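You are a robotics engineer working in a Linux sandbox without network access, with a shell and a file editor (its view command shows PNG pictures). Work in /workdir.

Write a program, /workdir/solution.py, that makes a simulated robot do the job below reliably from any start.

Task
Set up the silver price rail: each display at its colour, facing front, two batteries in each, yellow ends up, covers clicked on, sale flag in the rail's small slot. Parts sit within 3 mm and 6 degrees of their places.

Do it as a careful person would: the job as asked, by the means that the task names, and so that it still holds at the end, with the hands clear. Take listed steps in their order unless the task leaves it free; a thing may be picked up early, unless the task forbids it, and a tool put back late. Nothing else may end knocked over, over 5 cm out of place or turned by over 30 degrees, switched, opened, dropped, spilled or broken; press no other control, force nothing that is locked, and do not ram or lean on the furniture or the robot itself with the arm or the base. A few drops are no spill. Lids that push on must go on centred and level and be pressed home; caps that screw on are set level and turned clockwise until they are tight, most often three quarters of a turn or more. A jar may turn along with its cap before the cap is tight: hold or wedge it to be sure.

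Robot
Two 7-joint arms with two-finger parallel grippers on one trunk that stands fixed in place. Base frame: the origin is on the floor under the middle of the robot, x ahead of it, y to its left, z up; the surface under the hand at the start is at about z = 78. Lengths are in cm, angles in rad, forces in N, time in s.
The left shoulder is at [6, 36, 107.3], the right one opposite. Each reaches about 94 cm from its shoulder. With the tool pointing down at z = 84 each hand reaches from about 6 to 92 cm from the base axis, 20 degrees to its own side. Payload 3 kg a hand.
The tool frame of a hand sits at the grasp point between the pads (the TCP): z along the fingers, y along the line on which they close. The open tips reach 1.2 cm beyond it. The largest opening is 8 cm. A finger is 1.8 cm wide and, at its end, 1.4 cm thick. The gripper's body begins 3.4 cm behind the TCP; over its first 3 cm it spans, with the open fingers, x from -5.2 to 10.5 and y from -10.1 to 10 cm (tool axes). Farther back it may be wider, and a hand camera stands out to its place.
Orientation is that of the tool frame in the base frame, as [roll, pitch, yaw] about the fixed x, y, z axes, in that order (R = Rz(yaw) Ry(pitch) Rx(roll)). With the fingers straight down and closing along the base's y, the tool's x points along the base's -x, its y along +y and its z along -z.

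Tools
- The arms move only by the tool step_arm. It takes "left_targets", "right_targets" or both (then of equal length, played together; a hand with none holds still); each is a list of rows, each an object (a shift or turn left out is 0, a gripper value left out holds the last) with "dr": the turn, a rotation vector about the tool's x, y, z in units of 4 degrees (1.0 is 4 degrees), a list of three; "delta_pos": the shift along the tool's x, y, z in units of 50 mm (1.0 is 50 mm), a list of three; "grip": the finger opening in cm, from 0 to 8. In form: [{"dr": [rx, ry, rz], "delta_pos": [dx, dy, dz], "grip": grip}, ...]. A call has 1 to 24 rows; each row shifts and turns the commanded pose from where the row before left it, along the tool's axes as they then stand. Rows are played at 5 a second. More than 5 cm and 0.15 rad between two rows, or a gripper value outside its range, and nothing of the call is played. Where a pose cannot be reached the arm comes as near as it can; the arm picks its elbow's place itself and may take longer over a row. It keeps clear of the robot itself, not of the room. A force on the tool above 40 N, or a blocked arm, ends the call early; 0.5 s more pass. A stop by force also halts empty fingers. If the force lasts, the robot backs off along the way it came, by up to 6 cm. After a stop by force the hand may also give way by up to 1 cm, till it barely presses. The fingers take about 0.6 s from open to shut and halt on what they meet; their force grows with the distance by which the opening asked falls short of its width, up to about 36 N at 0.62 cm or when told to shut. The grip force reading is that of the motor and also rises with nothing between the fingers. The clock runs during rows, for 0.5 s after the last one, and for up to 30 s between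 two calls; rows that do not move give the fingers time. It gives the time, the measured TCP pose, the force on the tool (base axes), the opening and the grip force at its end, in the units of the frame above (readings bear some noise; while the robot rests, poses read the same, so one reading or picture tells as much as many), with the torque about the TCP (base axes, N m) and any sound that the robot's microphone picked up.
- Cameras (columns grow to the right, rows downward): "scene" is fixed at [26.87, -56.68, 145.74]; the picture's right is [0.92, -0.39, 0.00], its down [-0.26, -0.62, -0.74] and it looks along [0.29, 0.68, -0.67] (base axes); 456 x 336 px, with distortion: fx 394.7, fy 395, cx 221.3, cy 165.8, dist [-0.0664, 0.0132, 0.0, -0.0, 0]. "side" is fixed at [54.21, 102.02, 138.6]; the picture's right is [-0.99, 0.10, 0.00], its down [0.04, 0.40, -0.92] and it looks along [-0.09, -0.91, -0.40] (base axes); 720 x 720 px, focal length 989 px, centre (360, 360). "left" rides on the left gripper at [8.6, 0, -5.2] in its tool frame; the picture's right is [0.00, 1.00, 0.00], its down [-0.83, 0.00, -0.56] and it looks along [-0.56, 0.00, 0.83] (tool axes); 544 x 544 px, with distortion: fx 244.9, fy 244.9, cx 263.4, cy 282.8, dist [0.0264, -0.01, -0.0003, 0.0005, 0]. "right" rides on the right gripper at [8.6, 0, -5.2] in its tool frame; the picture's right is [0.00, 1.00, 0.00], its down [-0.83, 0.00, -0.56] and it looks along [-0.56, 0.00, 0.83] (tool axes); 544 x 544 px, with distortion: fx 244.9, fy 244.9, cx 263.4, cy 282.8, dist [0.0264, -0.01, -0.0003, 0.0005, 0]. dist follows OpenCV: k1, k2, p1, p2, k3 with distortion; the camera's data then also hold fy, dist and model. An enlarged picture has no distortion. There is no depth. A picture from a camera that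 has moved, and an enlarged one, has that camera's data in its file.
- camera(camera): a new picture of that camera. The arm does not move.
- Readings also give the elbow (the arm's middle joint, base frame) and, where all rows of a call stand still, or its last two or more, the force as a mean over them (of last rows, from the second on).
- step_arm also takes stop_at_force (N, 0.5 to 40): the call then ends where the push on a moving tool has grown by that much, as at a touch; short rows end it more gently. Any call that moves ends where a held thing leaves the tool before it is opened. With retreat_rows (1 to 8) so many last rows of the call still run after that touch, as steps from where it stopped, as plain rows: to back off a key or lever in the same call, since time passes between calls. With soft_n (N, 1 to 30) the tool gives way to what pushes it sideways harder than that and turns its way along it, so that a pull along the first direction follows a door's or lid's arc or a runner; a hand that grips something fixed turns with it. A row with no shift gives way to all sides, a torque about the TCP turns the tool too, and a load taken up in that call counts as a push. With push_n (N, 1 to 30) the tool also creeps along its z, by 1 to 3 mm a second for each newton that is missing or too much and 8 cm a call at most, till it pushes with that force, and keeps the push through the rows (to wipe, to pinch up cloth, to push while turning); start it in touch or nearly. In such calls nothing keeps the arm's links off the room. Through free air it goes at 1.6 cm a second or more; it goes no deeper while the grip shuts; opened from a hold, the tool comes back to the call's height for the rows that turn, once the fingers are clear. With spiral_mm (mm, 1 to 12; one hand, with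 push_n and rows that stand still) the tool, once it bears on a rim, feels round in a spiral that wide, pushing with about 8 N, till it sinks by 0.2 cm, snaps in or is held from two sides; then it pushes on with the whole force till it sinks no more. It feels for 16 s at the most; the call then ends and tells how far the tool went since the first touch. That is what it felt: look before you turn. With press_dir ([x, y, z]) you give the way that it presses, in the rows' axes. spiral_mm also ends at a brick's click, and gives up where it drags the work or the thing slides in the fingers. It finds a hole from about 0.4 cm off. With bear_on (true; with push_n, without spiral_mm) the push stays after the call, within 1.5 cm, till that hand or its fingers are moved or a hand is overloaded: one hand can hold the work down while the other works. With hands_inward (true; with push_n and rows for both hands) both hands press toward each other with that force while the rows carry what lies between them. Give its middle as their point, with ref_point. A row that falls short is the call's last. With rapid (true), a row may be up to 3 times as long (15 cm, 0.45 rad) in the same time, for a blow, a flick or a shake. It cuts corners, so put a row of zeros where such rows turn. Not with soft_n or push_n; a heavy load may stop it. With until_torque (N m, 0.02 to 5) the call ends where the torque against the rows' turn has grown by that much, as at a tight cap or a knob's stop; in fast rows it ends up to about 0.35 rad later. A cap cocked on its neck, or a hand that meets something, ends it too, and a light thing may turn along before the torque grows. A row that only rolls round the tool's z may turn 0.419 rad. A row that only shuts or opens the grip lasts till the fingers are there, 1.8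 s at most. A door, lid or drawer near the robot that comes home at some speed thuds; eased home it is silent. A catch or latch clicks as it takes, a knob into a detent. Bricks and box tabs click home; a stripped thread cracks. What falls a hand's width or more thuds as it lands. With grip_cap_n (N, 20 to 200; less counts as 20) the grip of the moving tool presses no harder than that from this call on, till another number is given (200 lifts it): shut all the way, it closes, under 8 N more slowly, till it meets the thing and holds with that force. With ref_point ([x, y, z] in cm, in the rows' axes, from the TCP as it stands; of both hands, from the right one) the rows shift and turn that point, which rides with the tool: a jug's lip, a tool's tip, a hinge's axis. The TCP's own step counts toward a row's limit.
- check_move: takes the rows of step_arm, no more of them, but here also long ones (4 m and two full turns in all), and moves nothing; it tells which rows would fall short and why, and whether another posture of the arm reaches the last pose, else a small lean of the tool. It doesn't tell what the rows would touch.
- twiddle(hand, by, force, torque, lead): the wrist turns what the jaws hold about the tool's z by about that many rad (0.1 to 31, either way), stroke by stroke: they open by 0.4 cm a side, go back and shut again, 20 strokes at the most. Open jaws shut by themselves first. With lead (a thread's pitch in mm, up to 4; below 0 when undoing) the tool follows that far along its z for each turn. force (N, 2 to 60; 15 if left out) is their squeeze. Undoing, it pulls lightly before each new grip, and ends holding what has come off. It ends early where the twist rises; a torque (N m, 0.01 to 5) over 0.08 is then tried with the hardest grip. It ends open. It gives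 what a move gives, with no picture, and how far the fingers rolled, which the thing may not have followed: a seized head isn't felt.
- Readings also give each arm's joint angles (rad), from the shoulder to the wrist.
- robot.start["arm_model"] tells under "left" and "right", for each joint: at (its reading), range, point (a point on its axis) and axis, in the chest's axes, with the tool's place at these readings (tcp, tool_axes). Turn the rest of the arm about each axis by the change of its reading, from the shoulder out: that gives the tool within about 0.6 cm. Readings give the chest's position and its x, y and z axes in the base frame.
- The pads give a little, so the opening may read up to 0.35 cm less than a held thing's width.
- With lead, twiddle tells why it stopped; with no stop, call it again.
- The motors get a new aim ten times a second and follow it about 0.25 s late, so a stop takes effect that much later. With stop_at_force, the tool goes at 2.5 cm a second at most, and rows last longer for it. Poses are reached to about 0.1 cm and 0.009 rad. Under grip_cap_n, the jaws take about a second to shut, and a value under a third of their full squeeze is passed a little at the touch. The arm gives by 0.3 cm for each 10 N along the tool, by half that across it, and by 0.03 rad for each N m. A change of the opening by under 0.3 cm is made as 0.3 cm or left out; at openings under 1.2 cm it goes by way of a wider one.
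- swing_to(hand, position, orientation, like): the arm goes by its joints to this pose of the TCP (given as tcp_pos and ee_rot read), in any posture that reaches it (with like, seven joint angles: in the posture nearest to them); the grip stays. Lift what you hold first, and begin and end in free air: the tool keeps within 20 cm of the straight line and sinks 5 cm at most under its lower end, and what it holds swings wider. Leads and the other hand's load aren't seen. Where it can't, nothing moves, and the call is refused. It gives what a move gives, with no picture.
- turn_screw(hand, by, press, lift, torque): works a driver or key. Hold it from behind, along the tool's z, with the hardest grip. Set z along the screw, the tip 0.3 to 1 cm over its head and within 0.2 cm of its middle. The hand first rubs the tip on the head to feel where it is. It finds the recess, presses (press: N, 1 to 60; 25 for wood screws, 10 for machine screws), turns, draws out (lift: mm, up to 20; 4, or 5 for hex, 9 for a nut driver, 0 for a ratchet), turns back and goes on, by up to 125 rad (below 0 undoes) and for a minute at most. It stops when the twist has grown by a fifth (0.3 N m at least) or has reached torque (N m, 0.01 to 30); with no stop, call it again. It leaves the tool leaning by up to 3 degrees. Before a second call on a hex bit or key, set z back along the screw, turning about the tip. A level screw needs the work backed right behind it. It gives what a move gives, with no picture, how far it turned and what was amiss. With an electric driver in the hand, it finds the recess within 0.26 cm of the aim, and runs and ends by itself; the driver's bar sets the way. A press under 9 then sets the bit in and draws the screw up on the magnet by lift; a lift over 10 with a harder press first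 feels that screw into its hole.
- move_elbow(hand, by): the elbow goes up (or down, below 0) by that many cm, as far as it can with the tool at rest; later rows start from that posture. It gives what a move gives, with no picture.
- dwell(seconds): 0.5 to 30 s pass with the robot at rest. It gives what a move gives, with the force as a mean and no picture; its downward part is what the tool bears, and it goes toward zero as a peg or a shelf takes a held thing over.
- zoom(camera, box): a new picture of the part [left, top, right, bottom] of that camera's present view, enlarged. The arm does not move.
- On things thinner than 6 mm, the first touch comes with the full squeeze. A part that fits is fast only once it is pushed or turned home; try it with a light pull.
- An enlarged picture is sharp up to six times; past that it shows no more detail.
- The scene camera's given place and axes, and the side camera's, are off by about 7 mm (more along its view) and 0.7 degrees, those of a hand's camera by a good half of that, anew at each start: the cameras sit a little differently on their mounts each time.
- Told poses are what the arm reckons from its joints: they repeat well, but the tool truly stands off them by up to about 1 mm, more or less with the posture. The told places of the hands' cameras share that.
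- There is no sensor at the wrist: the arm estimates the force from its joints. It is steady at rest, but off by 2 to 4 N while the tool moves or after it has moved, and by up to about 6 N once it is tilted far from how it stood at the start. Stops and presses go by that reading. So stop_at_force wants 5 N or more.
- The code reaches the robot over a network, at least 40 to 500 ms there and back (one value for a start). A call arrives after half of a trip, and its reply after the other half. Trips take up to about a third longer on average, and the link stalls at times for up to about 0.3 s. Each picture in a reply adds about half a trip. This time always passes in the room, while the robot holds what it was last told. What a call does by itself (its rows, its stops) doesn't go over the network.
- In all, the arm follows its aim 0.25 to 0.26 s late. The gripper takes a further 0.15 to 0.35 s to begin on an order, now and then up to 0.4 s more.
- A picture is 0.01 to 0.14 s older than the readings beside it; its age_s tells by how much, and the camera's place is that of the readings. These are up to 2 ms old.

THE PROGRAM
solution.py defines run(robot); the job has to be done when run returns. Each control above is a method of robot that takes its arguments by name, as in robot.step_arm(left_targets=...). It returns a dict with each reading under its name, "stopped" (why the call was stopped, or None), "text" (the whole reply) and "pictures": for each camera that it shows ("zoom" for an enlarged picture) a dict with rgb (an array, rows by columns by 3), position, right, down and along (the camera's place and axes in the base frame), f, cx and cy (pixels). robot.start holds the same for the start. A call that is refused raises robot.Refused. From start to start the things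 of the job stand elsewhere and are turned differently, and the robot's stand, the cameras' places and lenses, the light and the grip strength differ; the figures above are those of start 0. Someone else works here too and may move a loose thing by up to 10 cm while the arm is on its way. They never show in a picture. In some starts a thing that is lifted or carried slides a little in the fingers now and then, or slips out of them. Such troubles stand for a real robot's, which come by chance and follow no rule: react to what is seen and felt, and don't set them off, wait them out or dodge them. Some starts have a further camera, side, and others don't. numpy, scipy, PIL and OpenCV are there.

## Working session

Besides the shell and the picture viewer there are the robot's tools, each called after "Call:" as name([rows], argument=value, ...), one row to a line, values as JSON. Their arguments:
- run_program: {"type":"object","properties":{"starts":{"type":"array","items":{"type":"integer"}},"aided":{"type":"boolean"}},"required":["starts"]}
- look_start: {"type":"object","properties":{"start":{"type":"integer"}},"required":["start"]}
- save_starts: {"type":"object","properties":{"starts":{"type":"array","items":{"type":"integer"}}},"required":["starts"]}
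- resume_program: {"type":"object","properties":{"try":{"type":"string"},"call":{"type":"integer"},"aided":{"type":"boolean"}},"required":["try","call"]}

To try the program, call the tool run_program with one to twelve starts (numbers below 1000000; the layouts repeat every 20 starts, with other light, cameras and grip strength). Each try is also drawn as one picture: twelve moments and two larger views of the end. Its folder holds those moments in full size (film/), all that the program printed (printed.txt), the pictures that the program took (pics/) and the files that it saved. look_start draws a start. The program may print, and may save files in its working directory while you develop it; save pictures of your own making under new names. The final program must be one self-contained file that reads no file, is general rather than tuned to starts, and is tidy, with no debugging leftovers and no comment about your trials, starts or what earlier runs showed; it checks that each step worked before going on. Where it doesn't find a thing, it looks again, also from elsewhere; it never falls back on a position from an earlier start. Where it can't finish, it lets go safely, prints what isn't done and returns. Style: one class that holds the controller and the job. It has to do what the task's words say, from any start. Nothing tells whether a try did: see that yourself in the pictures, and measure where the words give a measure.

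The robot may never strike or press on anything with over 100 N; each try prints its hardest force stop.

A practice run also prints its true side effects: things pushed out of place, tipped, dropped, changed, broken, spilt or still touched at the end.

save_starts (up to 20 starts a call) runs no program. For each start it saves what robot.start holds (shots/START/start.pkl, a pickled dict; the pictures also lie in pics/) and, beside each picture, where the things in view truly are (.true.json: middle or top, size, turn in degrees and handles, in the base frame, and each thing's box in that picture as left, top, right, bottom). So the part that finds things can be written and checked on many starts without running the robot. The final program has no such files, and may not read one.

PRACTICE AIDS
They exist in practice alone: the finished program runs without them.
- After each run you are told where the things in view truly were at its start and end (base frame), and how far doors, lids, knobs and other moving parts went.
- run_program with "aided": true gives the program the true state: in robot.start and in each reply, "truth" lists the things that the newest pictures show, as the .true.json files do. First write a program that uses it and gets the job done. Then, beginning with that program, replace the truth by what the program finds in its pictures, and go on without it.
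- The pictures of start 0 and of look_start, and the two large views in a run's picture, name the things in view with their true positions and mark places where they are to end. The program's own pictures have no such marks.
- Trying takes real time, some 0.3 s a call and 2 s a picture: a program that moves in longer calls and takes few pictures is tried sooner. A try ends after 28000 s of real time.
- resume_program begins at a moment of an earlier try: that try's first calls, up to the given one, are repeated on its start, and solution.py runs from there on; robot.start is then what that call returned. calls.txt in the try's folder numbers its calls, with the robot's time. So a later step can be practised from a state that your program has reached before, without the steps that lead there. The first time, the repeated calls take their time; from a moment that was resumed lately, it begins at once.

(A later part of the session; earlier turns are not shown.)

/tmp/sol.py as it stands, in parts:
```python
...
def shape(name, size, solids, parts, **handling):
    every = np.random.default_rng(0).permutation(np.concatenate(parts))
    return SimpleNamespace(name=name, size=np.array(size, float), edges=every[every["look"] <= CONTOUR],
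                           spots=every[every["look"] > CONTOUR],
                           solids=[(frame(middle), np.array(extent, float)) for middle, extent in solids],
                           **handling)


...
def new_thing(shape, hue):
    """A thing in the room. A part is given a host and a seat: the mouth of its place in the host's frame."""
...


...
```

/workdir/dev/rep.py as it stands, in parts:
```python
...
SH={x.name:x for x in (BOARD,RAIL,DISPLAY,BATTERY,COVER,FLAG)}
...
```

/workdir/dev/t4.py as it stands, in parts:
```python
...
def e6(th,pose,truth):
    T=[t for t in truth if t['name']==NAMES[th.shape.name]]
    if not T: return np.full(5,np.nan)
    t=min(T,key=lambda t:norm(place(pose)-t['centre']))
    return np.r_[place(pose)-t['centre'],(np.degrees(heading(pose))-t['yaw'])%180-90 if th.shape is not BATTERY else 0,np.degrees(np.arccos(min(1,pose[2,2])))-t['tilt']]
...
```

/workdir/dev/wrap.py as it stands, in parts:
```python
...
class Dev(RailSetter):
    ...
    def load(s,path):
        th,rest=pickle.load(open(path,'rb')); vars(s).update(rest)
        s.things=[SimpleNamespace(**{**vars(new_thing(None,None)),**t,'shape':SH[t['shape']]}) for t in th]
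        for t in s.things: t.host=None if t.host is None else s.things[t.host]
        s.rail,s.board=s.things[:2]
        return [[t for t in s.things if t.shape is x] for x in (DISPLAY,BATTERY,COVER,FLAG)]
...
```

View /tmp/a.png

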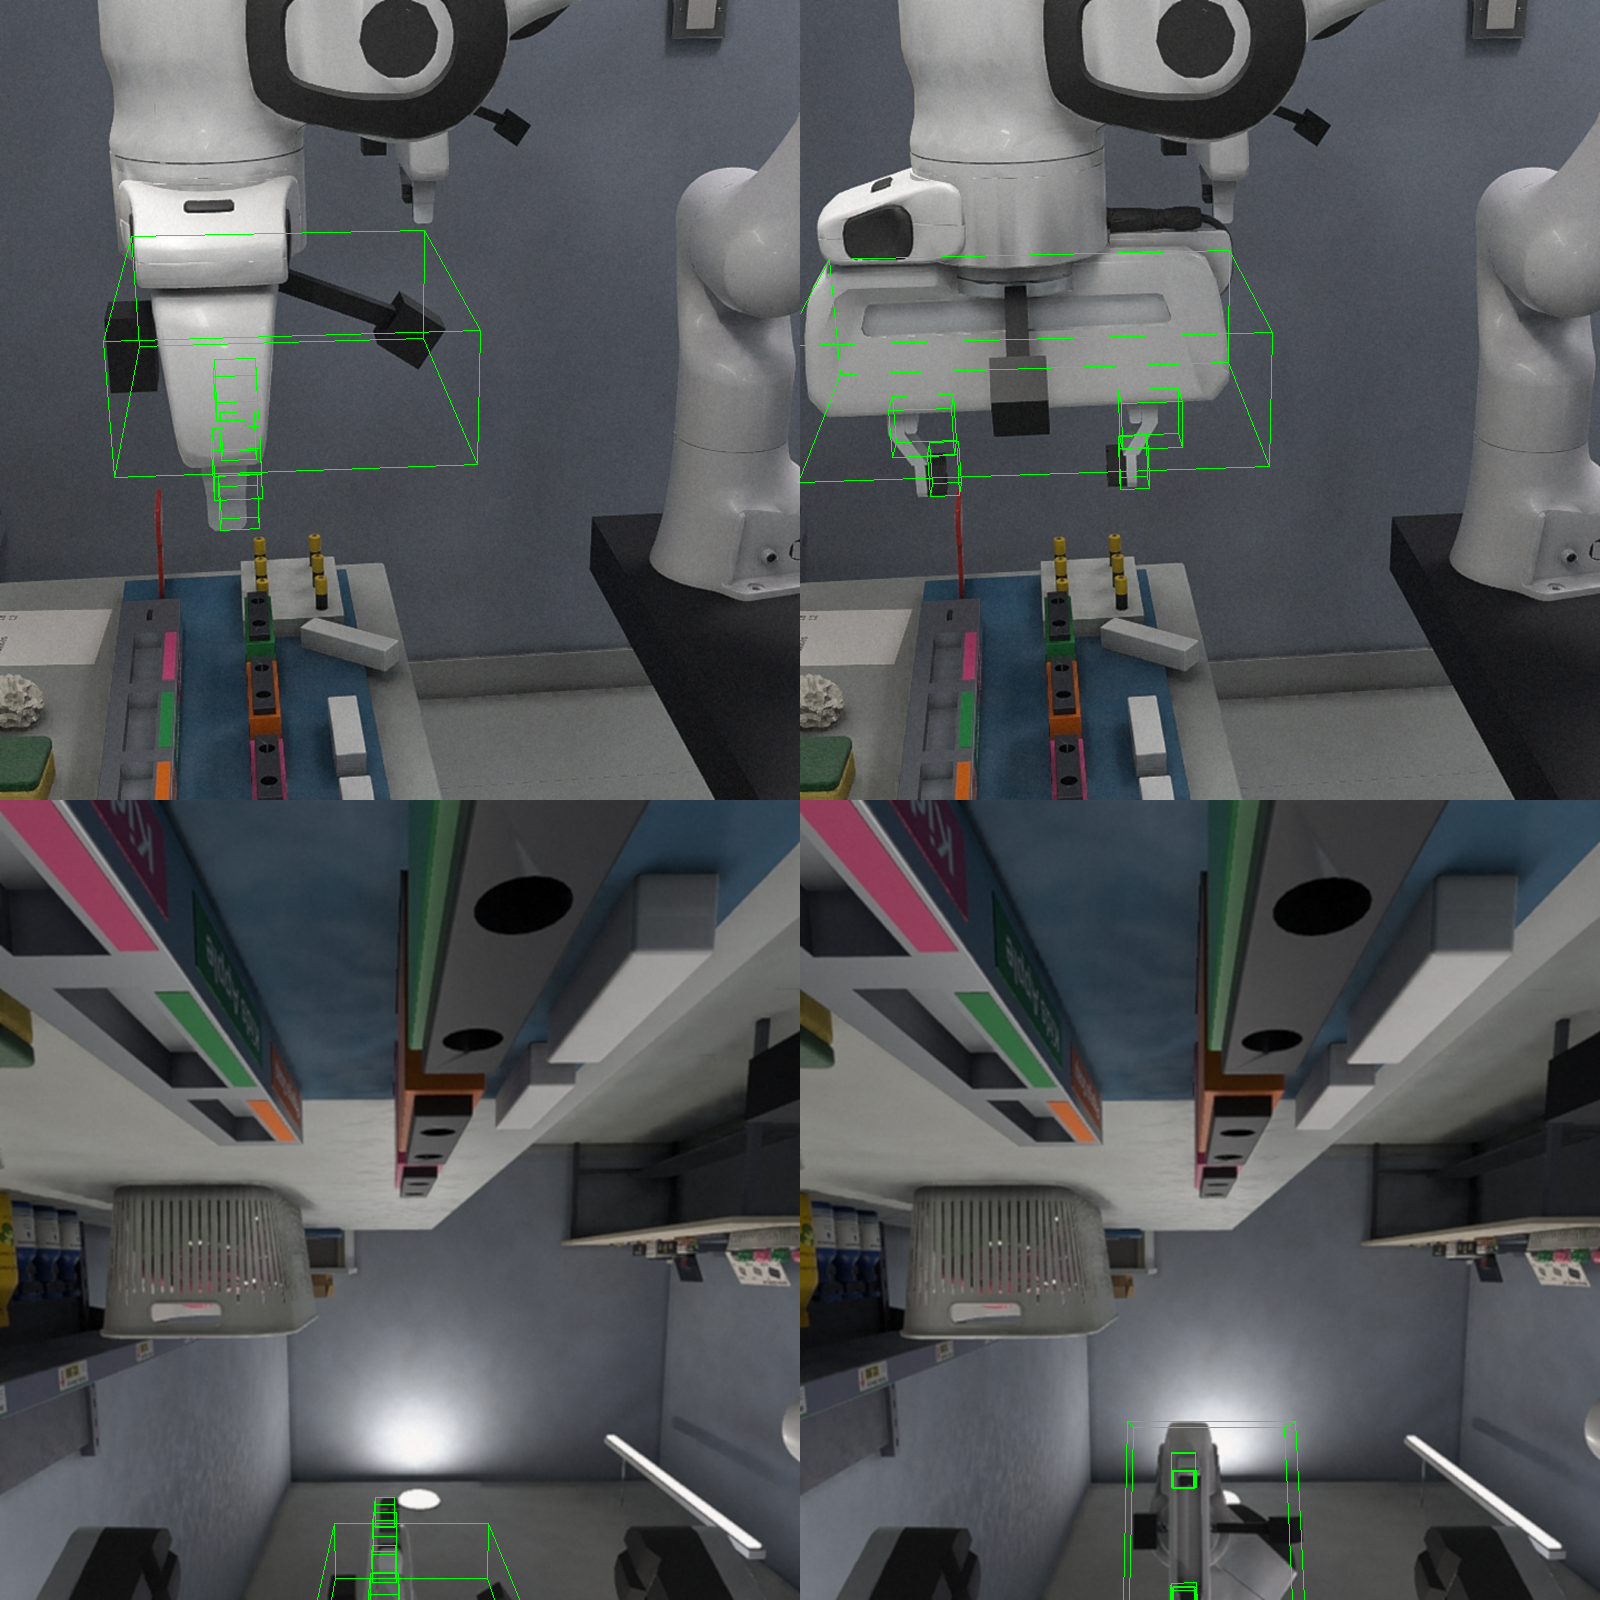

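```bash
cd /workdir/dev
cat > t11.py <<'EOF'
from rep import *
from t4 import e6
from collections import defaultdict
good=defaultdict(list); bad=defaultdict(list)
for name in sys.argv[1:]:
    V,M,_=pickle.load(open('/workdir/runs/'+name+'/log.pkl','rb'))[:3]
    for k,r in enumerate(M):
        th=new_thing(SH[r['thing'][1]],0); key=(th.shape.name,'held' if r['held'] else 'free',len(r['views']))
        if r['pose'] is None: bad[key].append(round(float(r['rating']),2)); continue
        e=e6(th,r['pose'],V[r['views'][-1]]['truth'])
        if np.isnan(e[0]): continue
        (good if norm(e[:3])<0.8 and abs(e[4])<8 else bad)[key].append(round(float(r['rating']),2))
for key in sorted(good): print(key,len(good[key]),'good lowest',sorted(good[key])[:5],'bad highest',sorted(bad[key])[::-1][:6])
EOF
python3 t11.py 021_start3 021_start8 021_start7 021_start14; grep -h CAL ../runs/021*/log.txt | cut -c1-250
```

```text
('battery', 'free', 1) 20 good lowest [0.66, 0.7, 0.72, 0.74, 0.74] bad highest []
('battery', 'free', 4) 24 good lowest [0.56, 0.57, 0.57, 0.58, 0.58] bad highest []
('battery', 'held', 1) 26 good lowest [0.77, 0.77, 0.77, 0.79, 0.79] bad highest []
('cover', 'free', 1) 9 good lowest [0.9, 0.9, 0.9, 0.91, 0.91] bad highest []
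('cover', 'free', 4) 12 good lowest [0.76, 0.8, 0.81, 0.81, 0.82] bad highest []
('cover', 'held', 1) 12 good lowest [0.72, 0.75, 0.76, 0.76, 0.83] bad highest []
('display', 'free', 1) 40 good lowest [0.68, 0.72, 0.73, 0.77, 0.78] bad highest [0.47]
('display', 'free', 2) 29 good lowest [0.67, 0.69, 0.71, 0.72, 0.72] bad highest [0.53, 0.53, 0.53, 0.52, 0.52, 0.51]
('display', 'free', 4) 12 good lowest [0.62, 0.64, 0.65, 0.66, 0.66] bad highest []
('display', 'held', 1) 42 good lowest [0.72, 0.72, 0.72, 0.74, 0.77] bad highest []
('parts board', 'free', 1) 29 good lowest [0.56, 0.58, 0.59, 0.6, 0.61] bad highest [0.77, 0.72, 0.68, 0.64, 0.63, 0.63]
('rail', 'free', 1) 45 good lowest [0.64, 0.66, 0.67, 0.68, 0.7] bad highest [0.89, 0.88, 0.87, 0.87, 0.85, 0.85]
('rail', 'free', 2) 26 good lowest [0.6, 0.6, 0.62, 0.62, 0.63] bad highest []
('sale flag', 'free', 1) 3 good lowest [0.85, 0.87, 0.89] bad highest []
('sale flag', 'free', 4) 4 good lowest [0.55, 0.56, 0.56, 0.58] bad highest []
('sale flag', 'held', 1) 4 good lowest [0.83, 0.86, 0.87, 0.87] bad highest []
CAL True [array([ 0.18, -0.26, -0.75,  0.58, -0.25, -1.28]), array([ 0.13, -0.04, -0.54, -0.41, -0.17, -0.32])] [array([ 0.09,  0.  , -0.14, -0.03,  0.  ,  0.  ]), array([ 0.03,  0.  , -0.19, -0.07,  0.  ,  0.  ])]
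CAL True [array([-0.1 , -0.44,  0.51, -0.2 ,  0.48,  0.78]), array([-0.12, -0.13,  0.24, -0.71,  0.26, -0.33])] [array([ 0.05,  0.07, -0.08,  0.05,  0.  ,  0.  ]), array([ 0.12,  0.06, -0.09,  0.05,  0.  ,  0.  ])]
CAL True [array([-0.27, -0.05, -0.31,  0.1 ,  0.32, -0.02]), array([-0.12, -0.15,  0.1 ,  0.19, -0.09, -0.14])] [array([-0.02, -0.05, -0.06,  0.08,  0.  ,  0.  ]), array([-0.08, -0.05, -0.08, -0.  ,  0.  ,  0.  ])]
CAL True [array([-0.01,  0.19,  0.62, -0.08,  1.09, -0.5 ]), array([-0.56,  0.07, -0.18,  0.24, -0.87,  0.04])] [array([ 0.04,  0.02, -0.22,  0.1 ,  0.  ,  0.  ]), array([ 0.01, -0.02, -0.26,  0.13,  0.  ,  0.  ])]
```

```bash
cd /workdir; ls dev dev/src runs; wc -l dev/src/*.py; cat dev/src/a_head.py
```

```text
dev:
chk.py
col1.py
e1.py
e2.py
fit1.py
fit2.py
last.sh
lib.py
mk.sh
mont.py
off.py
rep.py
src
src_v1
t1.py
t10.py
t11.py
t2.py
t3.py
t4.py
t5.py
t6.py
t7.py
t8.py
t9.py
vis.py
wrap.py
x1.py

dev/src:
a_head.py
b_ctl.py
c_vis.py
d_job.py

runs:
002_start0
003_start0
004_start0
005_start0
006_start0
007_start0
008_start0
009_start0
010_start0
011_start0
012_start0
013_start0
014_start0
015_start0
015_start1
015_start2
015_start3
016_start10
016_start3
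016_start4
016_start5
016_start6
016_start7
016_start8
016_start9
017_start21
017_start27
017_start33
017_start34
017_start46
018_start0
019_start0
020_start0
021_start14
021_start3
021_start7
021_start8
022_start0
  291 dev/src/a_head.py
  202 dev/src/b_ctl.py
  200 dev/src/c_vis.py
  338 dev/src/d_job.py
 1031 total
"""Set up the price rail: displays, batteries, covers and the sale flag.

Lengths are in cm, angles in rad, forces in N, hues in degrees. A pose is a 4 x 4 matrix in the
base frame. A thing's own frame sits at its middle: x toward its back, y along it, z up.

Things are found and measured by laying their shapes (edges and painted spots) over the pictures
of the hand cameras.
"""
from itertools import product
from types import SimpleNamespace

import cv2
import numpy as np
from numpy.linalg import inv, norm
from scipy.optimize import least_squares
from scipy.spatial.transform import Rotation

AXES = np.eye(3)
X, Y, Z = AXES
DOWN = np.diag([-1.0, 1.0, -1.0])
SIDES = {"left": 1, "right": -1}
SHOULDERS = {hand: np.array([6.0, 36.0 * side]) for hand, side in SIDES.items()}
REACH = 80.0
TABLE_HEIGHT = 78.0
FINGERTIP = 1.2

POCKETS = (-7.5, 2.5, 12.5)
SLOT = -15.0
BORES = (-2.0, 2.0)
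YELLOW, RED, BLUE = 46.0, 0.0, 205.0

ACROSS = (-np.pi / 2, np.pi / 2)
ALL_ROUND = tuple(np.arange(8) * np.pi / 4)

# How far a pose may be off, as shifts and turns: along the base's axes, or the tool's for a held part.
STANDING = (0.4, 0.4, 0.15, 0.03, 0.03, 0.06)
MEASURED = (0.1, 0.1, 0.08, 0.015, 0.015, 0.01)
HELD = (0.3, 0.1, 0.5, 0.02, 0.08, 0.02)

# Views of the left hand (the right one's mirror them): shift from the middle, yaw, pitch, distance.
SURVEY = (((0, 0), 0.4, -0.1, 34), ((-2, 13), 0, 0.4, 28), ((0, -12), 0, -0.3, 26),
          ((-3, -10), -0.8, 0.1, 24), ((4, 4), -1.57, 0, 21))
# Pairs of views (yaw, pitch) for a search.
SIGHTS = (((0, 0.3), (-0.5, -0.1)), ((-1.4, 0.2), (0.5, 0.1)), ((-2.0, 0.1), (0, -0.3)))
# Where a part that meets the rim is tried next, along the tool's x and y: pictures tell x less well.
RETRIES = ((0, 0), (0, 0), (0.07, 0), (-0.07, 0), (0, 0.07), (0, -0.07), (0.14, 0), (-0.14, 0), (0.1, 0.08),
           (-0.1, -0.08), (0.1, -0.08), (-0.1, 0.08), (0.22, 0), (-0.22, 0))

EDGE, CONTOUR, OWN, VIVID, PLAIN, PALE, DARK = range(7)
SAMPLE = np.dtype([("point", "f4", 3), ("along", "f4", 3), ("faces", "f4", (2, 3)),
                   ("rounding", "f4"), ("look", "i4")])


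def frame(position=(0, 0, 0), turn=(0, 0, 0)):
    """Pose from a position and a rotation vector; also for stacks of them."""
    rotation = Rotation.from_rotvec(turn).as_matrix()
    pose = np.zeros(rotation.shape[:-2] + (4, 4))
    pose[..., :3, :3], pose[..., :3, 3], pose[..., 3, 3] = rotation, position, 1
    return pose


def place(pose):
    return pose[..., :3, 3]


def apply(pose, points):
    return np.asarray(points) @ pose[:3, :3].T + place(pose)


def nudged(pose, step, axes=AXES):
    """The pose shifted by step[:3] and turned about its own origin by step[3:], along axes."""
    step = np.asarray(step, float)
    moved = frame(turn=step[..., 3:] @ axes.T) @ pose
    moved[..., :3, 3] = place(pose) + step[..., :3] @ axes.T
    return moved


def raised(pose, height):
    return frame(Z * height) @ pose


def offset(start, end, axes=AXES):
    """The step that nudges one pose into another."""
    turn = Rotation.from_matrix(end[:3, :3] @ start[:3, :3].T).as_rotvec()
    return np.r_[(place(end) - place(start)) @ axes, turn @ axes]


def heading(pose):
    return np.arctan2(-pose[0, 1], pose[1, 1])


def levelled(pose):
    return frame(place(pose), Z * heading(pose))


def tool_pose(position, angles):
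    """Pose of a tool whose yaw, pitch and roll are counted from pointing straight down."""
    pose = frame(position)
    pose[:3, :3] = Rotation.from_euler("ZYX", angles).as_matrix() @ DOWN
    return pose


def tool_angles(pose):
    return Rotation.from_matrix(pose[:3, :3] @ DOWN).as_euler("ZYX")


def unit(vectors):
    return vectors / np.maximum(norm(vectors, axis=-1, keepdims=True), 1e-9)


def ramp(value, low, high):
    return np.clip((value - low) / (high - low), 0, 1)


def corners(pose, size):
    return apply(pose, np.array(list(product((-0.5, 0.5), repeat=3))) * size)


def gap_between(box, other):
    """A lower bound on the distance of two boxes (pose, size); below 0 where they overlap."""
    axes = np.hstack([box[0][:3, :3], other[0][:3, :3]]).T
    extent = sum(abs(axes @ pose[:3, :3]) @ size / 2 for pose, size in (box, other))
    return np.max(abs(axes @ (place(box[0]) - place(other[0]))) - extent)


def first_hit(eye, rays, boxes):
    """How many ray lengths lie between the eye and the nearest of the boxes."""
    nearest = np.full(len(rays), np.inf)
    for pose, size in boxes:
        start, way = apply(inv(pose), eye), rays @ pose[:3, :3] + 1e-9
        low, high = (-size / 2 - start) / way, (size / 2 - start) / way
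        enter, leave = np.minimum(low, high).max(1), np.maximum(low, high).min(1)
        nearest = np.where((enter < leave) & (enter > 0), np.minimum(nearest, enter), nearest)
    return nearest


def samples(points, along, face, other_face, look, rounding=0.0):
    """Points of a shape with their direction, the faces that meet there and what they look like."""
    made = np.zeros(len(points), SAMPLE)
    made["point"], made["along"], made["look"], made["rounding"] = points, along, look, rounding
    made["faces"][:, 0], made["faces"][:, 1] = face, other_face
    return made


def spaced(length, step):
    count = max(1, round(length / step))
    return ((np.arange(count) + 0.5) / count - 0.5)[:, None] * length


def block(middle, size, rounding=0.0, step=0.4):
    """The twelve edges of a box."""
    edges = []
    for axis, first, second in product(range(3), (-1, 1), (-1, 1)):
        face, other = first * AXES[axis - 1], second * AXES[axis - 2]
        centre = middle + (face + other) * (np.array(size) / 2 - rounding * (1 - 0.5 ** 0.5))
        points = centre + spaced(size[axis] - 2 * rounding, step) * AXES[axis]
        edges.append(samples(points, AXES[axis], face, other, EDGE, rounding))
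    return np.concatenate(edges)


def outline(middle, size, face, step=0.4):
    """The border of a rectangle on a face."""
    first, second = np.flatnonzero(size)
    return np.concatenate([
        samples(middle + sign * AXES[across] * size[across] / 2 + spaced(size[along], step) * AXES[along],
                AXES[along], face, face, EDGE)
        for (along, across), sign in product(((first, second), (second, first)), (-1, 1))])


def painted(middle, size, face, look, step=0.9):
    """Spots all over a rectangle on a face."""
    grid = product(*(spaced(length, step)[:, 0] for length in size))
    return samples(np.add(middle, list(grid)), X, face, face, look)


def walls(middle, size, look, step=0.9):
    """Spots on the four upright faces of a box."""
    return np.concatenate([painted(middle + face * size / 2, size * (1 - abs(face)), face, look, step)
                           for face in (X, -X, Y, -Y)])


def spokes(count, shift=0.0):
    angles = (np.arange(count) + shift) * 2 * np.pi / count
    return np.c_[np.cos(angles), np.sin(angles), np.zeros(count)]


def ring(middle, diameter, face=None, look=EDGE, wall=False, count=16):
    """A level circle that lies on a face, on the wall of a rod, or between the two."""
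    out = spokes(count)
    face = out if face is None else face
    return samples(middle + out * diameter / 2, np.cross(Z, out), face, out if wall else face, look)


def rod(heights, diameter, count=16):
    """The lines of an upright rod; of these the two that bound it in a picture show."""
    return np.concatenate([samples(Z * height + spokes(count) * diameter / 2, Z, spokes(count, -0.5),
                                   spokes(count, 0.5), CONTOUR) for height in heights])


def shape(name, size, solids, parts, **handling):
    every = np.random.default_rng(0).permutation(np.concatenate(parts))
    return SimpleNamespace(name=name, size=np.array(size, float), edges=every[every["look"] <= CONTOUR],
                           spots=every[every["look"] > CONTOUR],
                           solids=[(frame(middle), np.array(extent, float)) for middle, extent in solids],
                           **handling)


def board_shape():
    slab, rack = ((0, 0, -0.9), (20.5, 48.4, 1.4)), ((-4.75, -17, 0.7), (8.6, 12.4, 1.8))
    return shape("parts board", (20.5, 48.4, 3.2), [slab, rack], [
        block(*slab, step=1.0), block(*rack, step=0.7),
        painted((2.3, 0, -0.2), (3.6, 48, 0), Z, OWN, 1.8), painted((7, -21.5, -0.2), (6, 5, 0), Z, OWN, 2),
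        painted((-4.75, -17, 1.6), (8, 12, 0), Z, PALE, 2)])


def rail_shape():
    body = ((0, 0, 0), (4.88, 36, 3))
    parts = [block(*body, step=0.7), outline((0, SLOT, 1.5), (0.46, 2.07, 0), Z, 0.3),
             painted((1.8, 0, 1.5), (0.5, 36, 0), Z, PLAIN, 3), painted((-1.5, -15, 1.5), (1, 5, 0), Z, PLAIN)]
    for y in POCKETS:
        parts += [outline((0, y, 1.5), (2.28, 8.48, 0), Z, 0.6), outline((-1.85, y, 1.5), (0.9, 8, 0), Z, 0.5),
                  painted((-1.85, y, 1.5), (0.5, 7.6, 0), Z, VIVID, 0.7),
                  painted((-1.85, y + 4.9, 1.5), (0.5, 1, 0), Z, PLAIN, 0.4)]
    return shape("rail", body[1], [body], parts)


def display_shape():
    body, neck = ((0, 0, -0.26), (2.2, 8.4, 6.12)), ((0, 0, 3.1), (1.6, 7.76, 0.6))
    parts = [block(*body, rounding=0.1), block(*neck), outline((-1.1, 0, 0.37), (0, 7.23, 3.82), -X),
             painted((-1.1, 0, 0.38), (0, 6.6, 3.2), -X, PLAIN), painted((-1.1, 0, -2), (0, 8, 0.5), -X, OWN),
             painted((1.1, 0, 0.2), (0, 8, 4.6), X, OWN), painted((0, 0, 3.4), (1.2, 7.4, 0), Z, DARK, 0.7),
             painted((0, 0, -3.4), (1.8, 8, 0), -Z, OWN)]
    for sign, bore in zip((-1, 1), BORES):
        parts += [ring((0, bore, 3.4), 1.12, Z, count=20),
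                  painted((0, 4.2 * sign, 0.2), (1.8, 0, 4.6), Y * sign, OWN, 0.8),
                  painted((0.97 * sign, 0, 2.8), (0.1, 8, 0), Z, OWN)]
    return shape("display", (2.2, 8.4, 6.8), [body, neck], parts, entry=1.4,
                 width=2.2, depths=(2.1, 1.5, 1.0, 0.8), shifts=(0,), spins=ACROSS, turns=(0,))


def battery_shape():
    width, top, band = 1.04, 2.1, 0.76
    parts = [rod(np.arange(-2, 2, 0.25), width), ring(Z * top, width, Z, wall=True, count=24),
             ring(Z * band, width, count=24), ring(Z * -2.12, width - 0.02, -Z, wall=True, count=24),
             ring(Z * 2.22, 0.38, Z, count=8), ring(Z * top, 0.72, Z, OWN, count=8)]
    parts += [ring(Z * height, width, look=OWN, count=8) for height in (1.0, 1.4, 1.8)]
    parts += [ring(Z * height, width, look=DARK, count=8) for height in (0.4, -0.3, -1.5)]
    return shape("battery", (width, width, 4.44), [((0, 0, -0.07), (0.8, 0.8, 4.3))], parts, entry=3.4,
                 width=width, depths=(0.9,), shifts=(0,), spins=ALL_ROUND, turns=ALL_ROUND)


def cover_shape():
    body = ((0, 0, 0), np.array((2.2, 8.4, 2.0)))
    return shape("cover", body[1], [body], [
        block(*body, rounding=0.15, step=0.3), outline(-Z, (1.76, 7.96, 0), -Z, 0.3),
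        painted(Z, (2.2, 8.4, 0), Z, PALE, 0.7), walls(*body, PLAIN)],
        entry=1.6, width=2.2, depths=(0.5, 0.25), shifts=(0, -1, 1, -2, 2), spins=ACROSS, turns=(0, np.pi))


def flag_shape():
    stem, head = ((0, 0, -1.64), (0.38, 2.0, 7.32)), ((0, 0, 3.71), (0.38, 5.2, 3.42))
    parts = [block(*stem, rounding=0.05), block(*head, rounding=0.15), painted(Z * 5.4, (0.1, 5, 0), Z, OWN, 0.5)]
    for face in (X, -X):
        parts += [painted(face * 0.19 - Z, (0, 1.8, 6), face, OWN),
                  painted(face * 0.2 + Z * 2.45, (0, 5, 0.3), face, OWN, 0.6),
                  painted(face * 0.2 + Z * 5.05, (0, 5, 0.3), face, OWN, 0.6)]
    for face in (Y, -Y):
        parts += [painted(face - Z, (0.1, 0, 6), face, OWN), painted(face * 2.6 + Z * 3.75, (0.1, 0, 3), face, OWN)]
    return shape("sale flag", (0.4, 5.2, 10.8), [stem, head], parts, entry=2.0,
                 width=5.2, depths=(0.5, 0.2), shifts=(0,), spins=(0, np.pi), turns=(0, np.pi))


BOARD, RAIL, DISPLAY = board_shape(), rail_shape(), display_shape()
BATTERY, COVER, FLAG = battery_shape(), cover_shape(), flag_shape()


def new_thing(shape, hue):
    """A thing in the room. A part is given a host and a seat: the mouth of its place in the host's frame."""
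    return SimpleNamespace(shape=shape, hue=hue, pose=np.eye(4), origin=None, in_tool=None,
                           host=None, seat=None, fitted=False, clicked=False)


def hand_boxes(tool, opening, body_reach):
    """The fingers and the gripper's body, which ends at body_reach on the camera's side."""
    boxes = [(((body_reach - 5.2) / 2, 0, -6.4), (body_reach + 5.2, 20.2, 6))]
    for sign in (-1, 1):
        boxes += [((0, sign * (opening / 2 + 0.72), 0.1), (1.8, 1.44, 2.2)),
                  ((0, sign * (opening / 2 + 1.6), -2.2), (2.2, 3.0, 2.4))]
    return [(tool @ frame(middle), np.array(size)) for middle, size in boxes]
```

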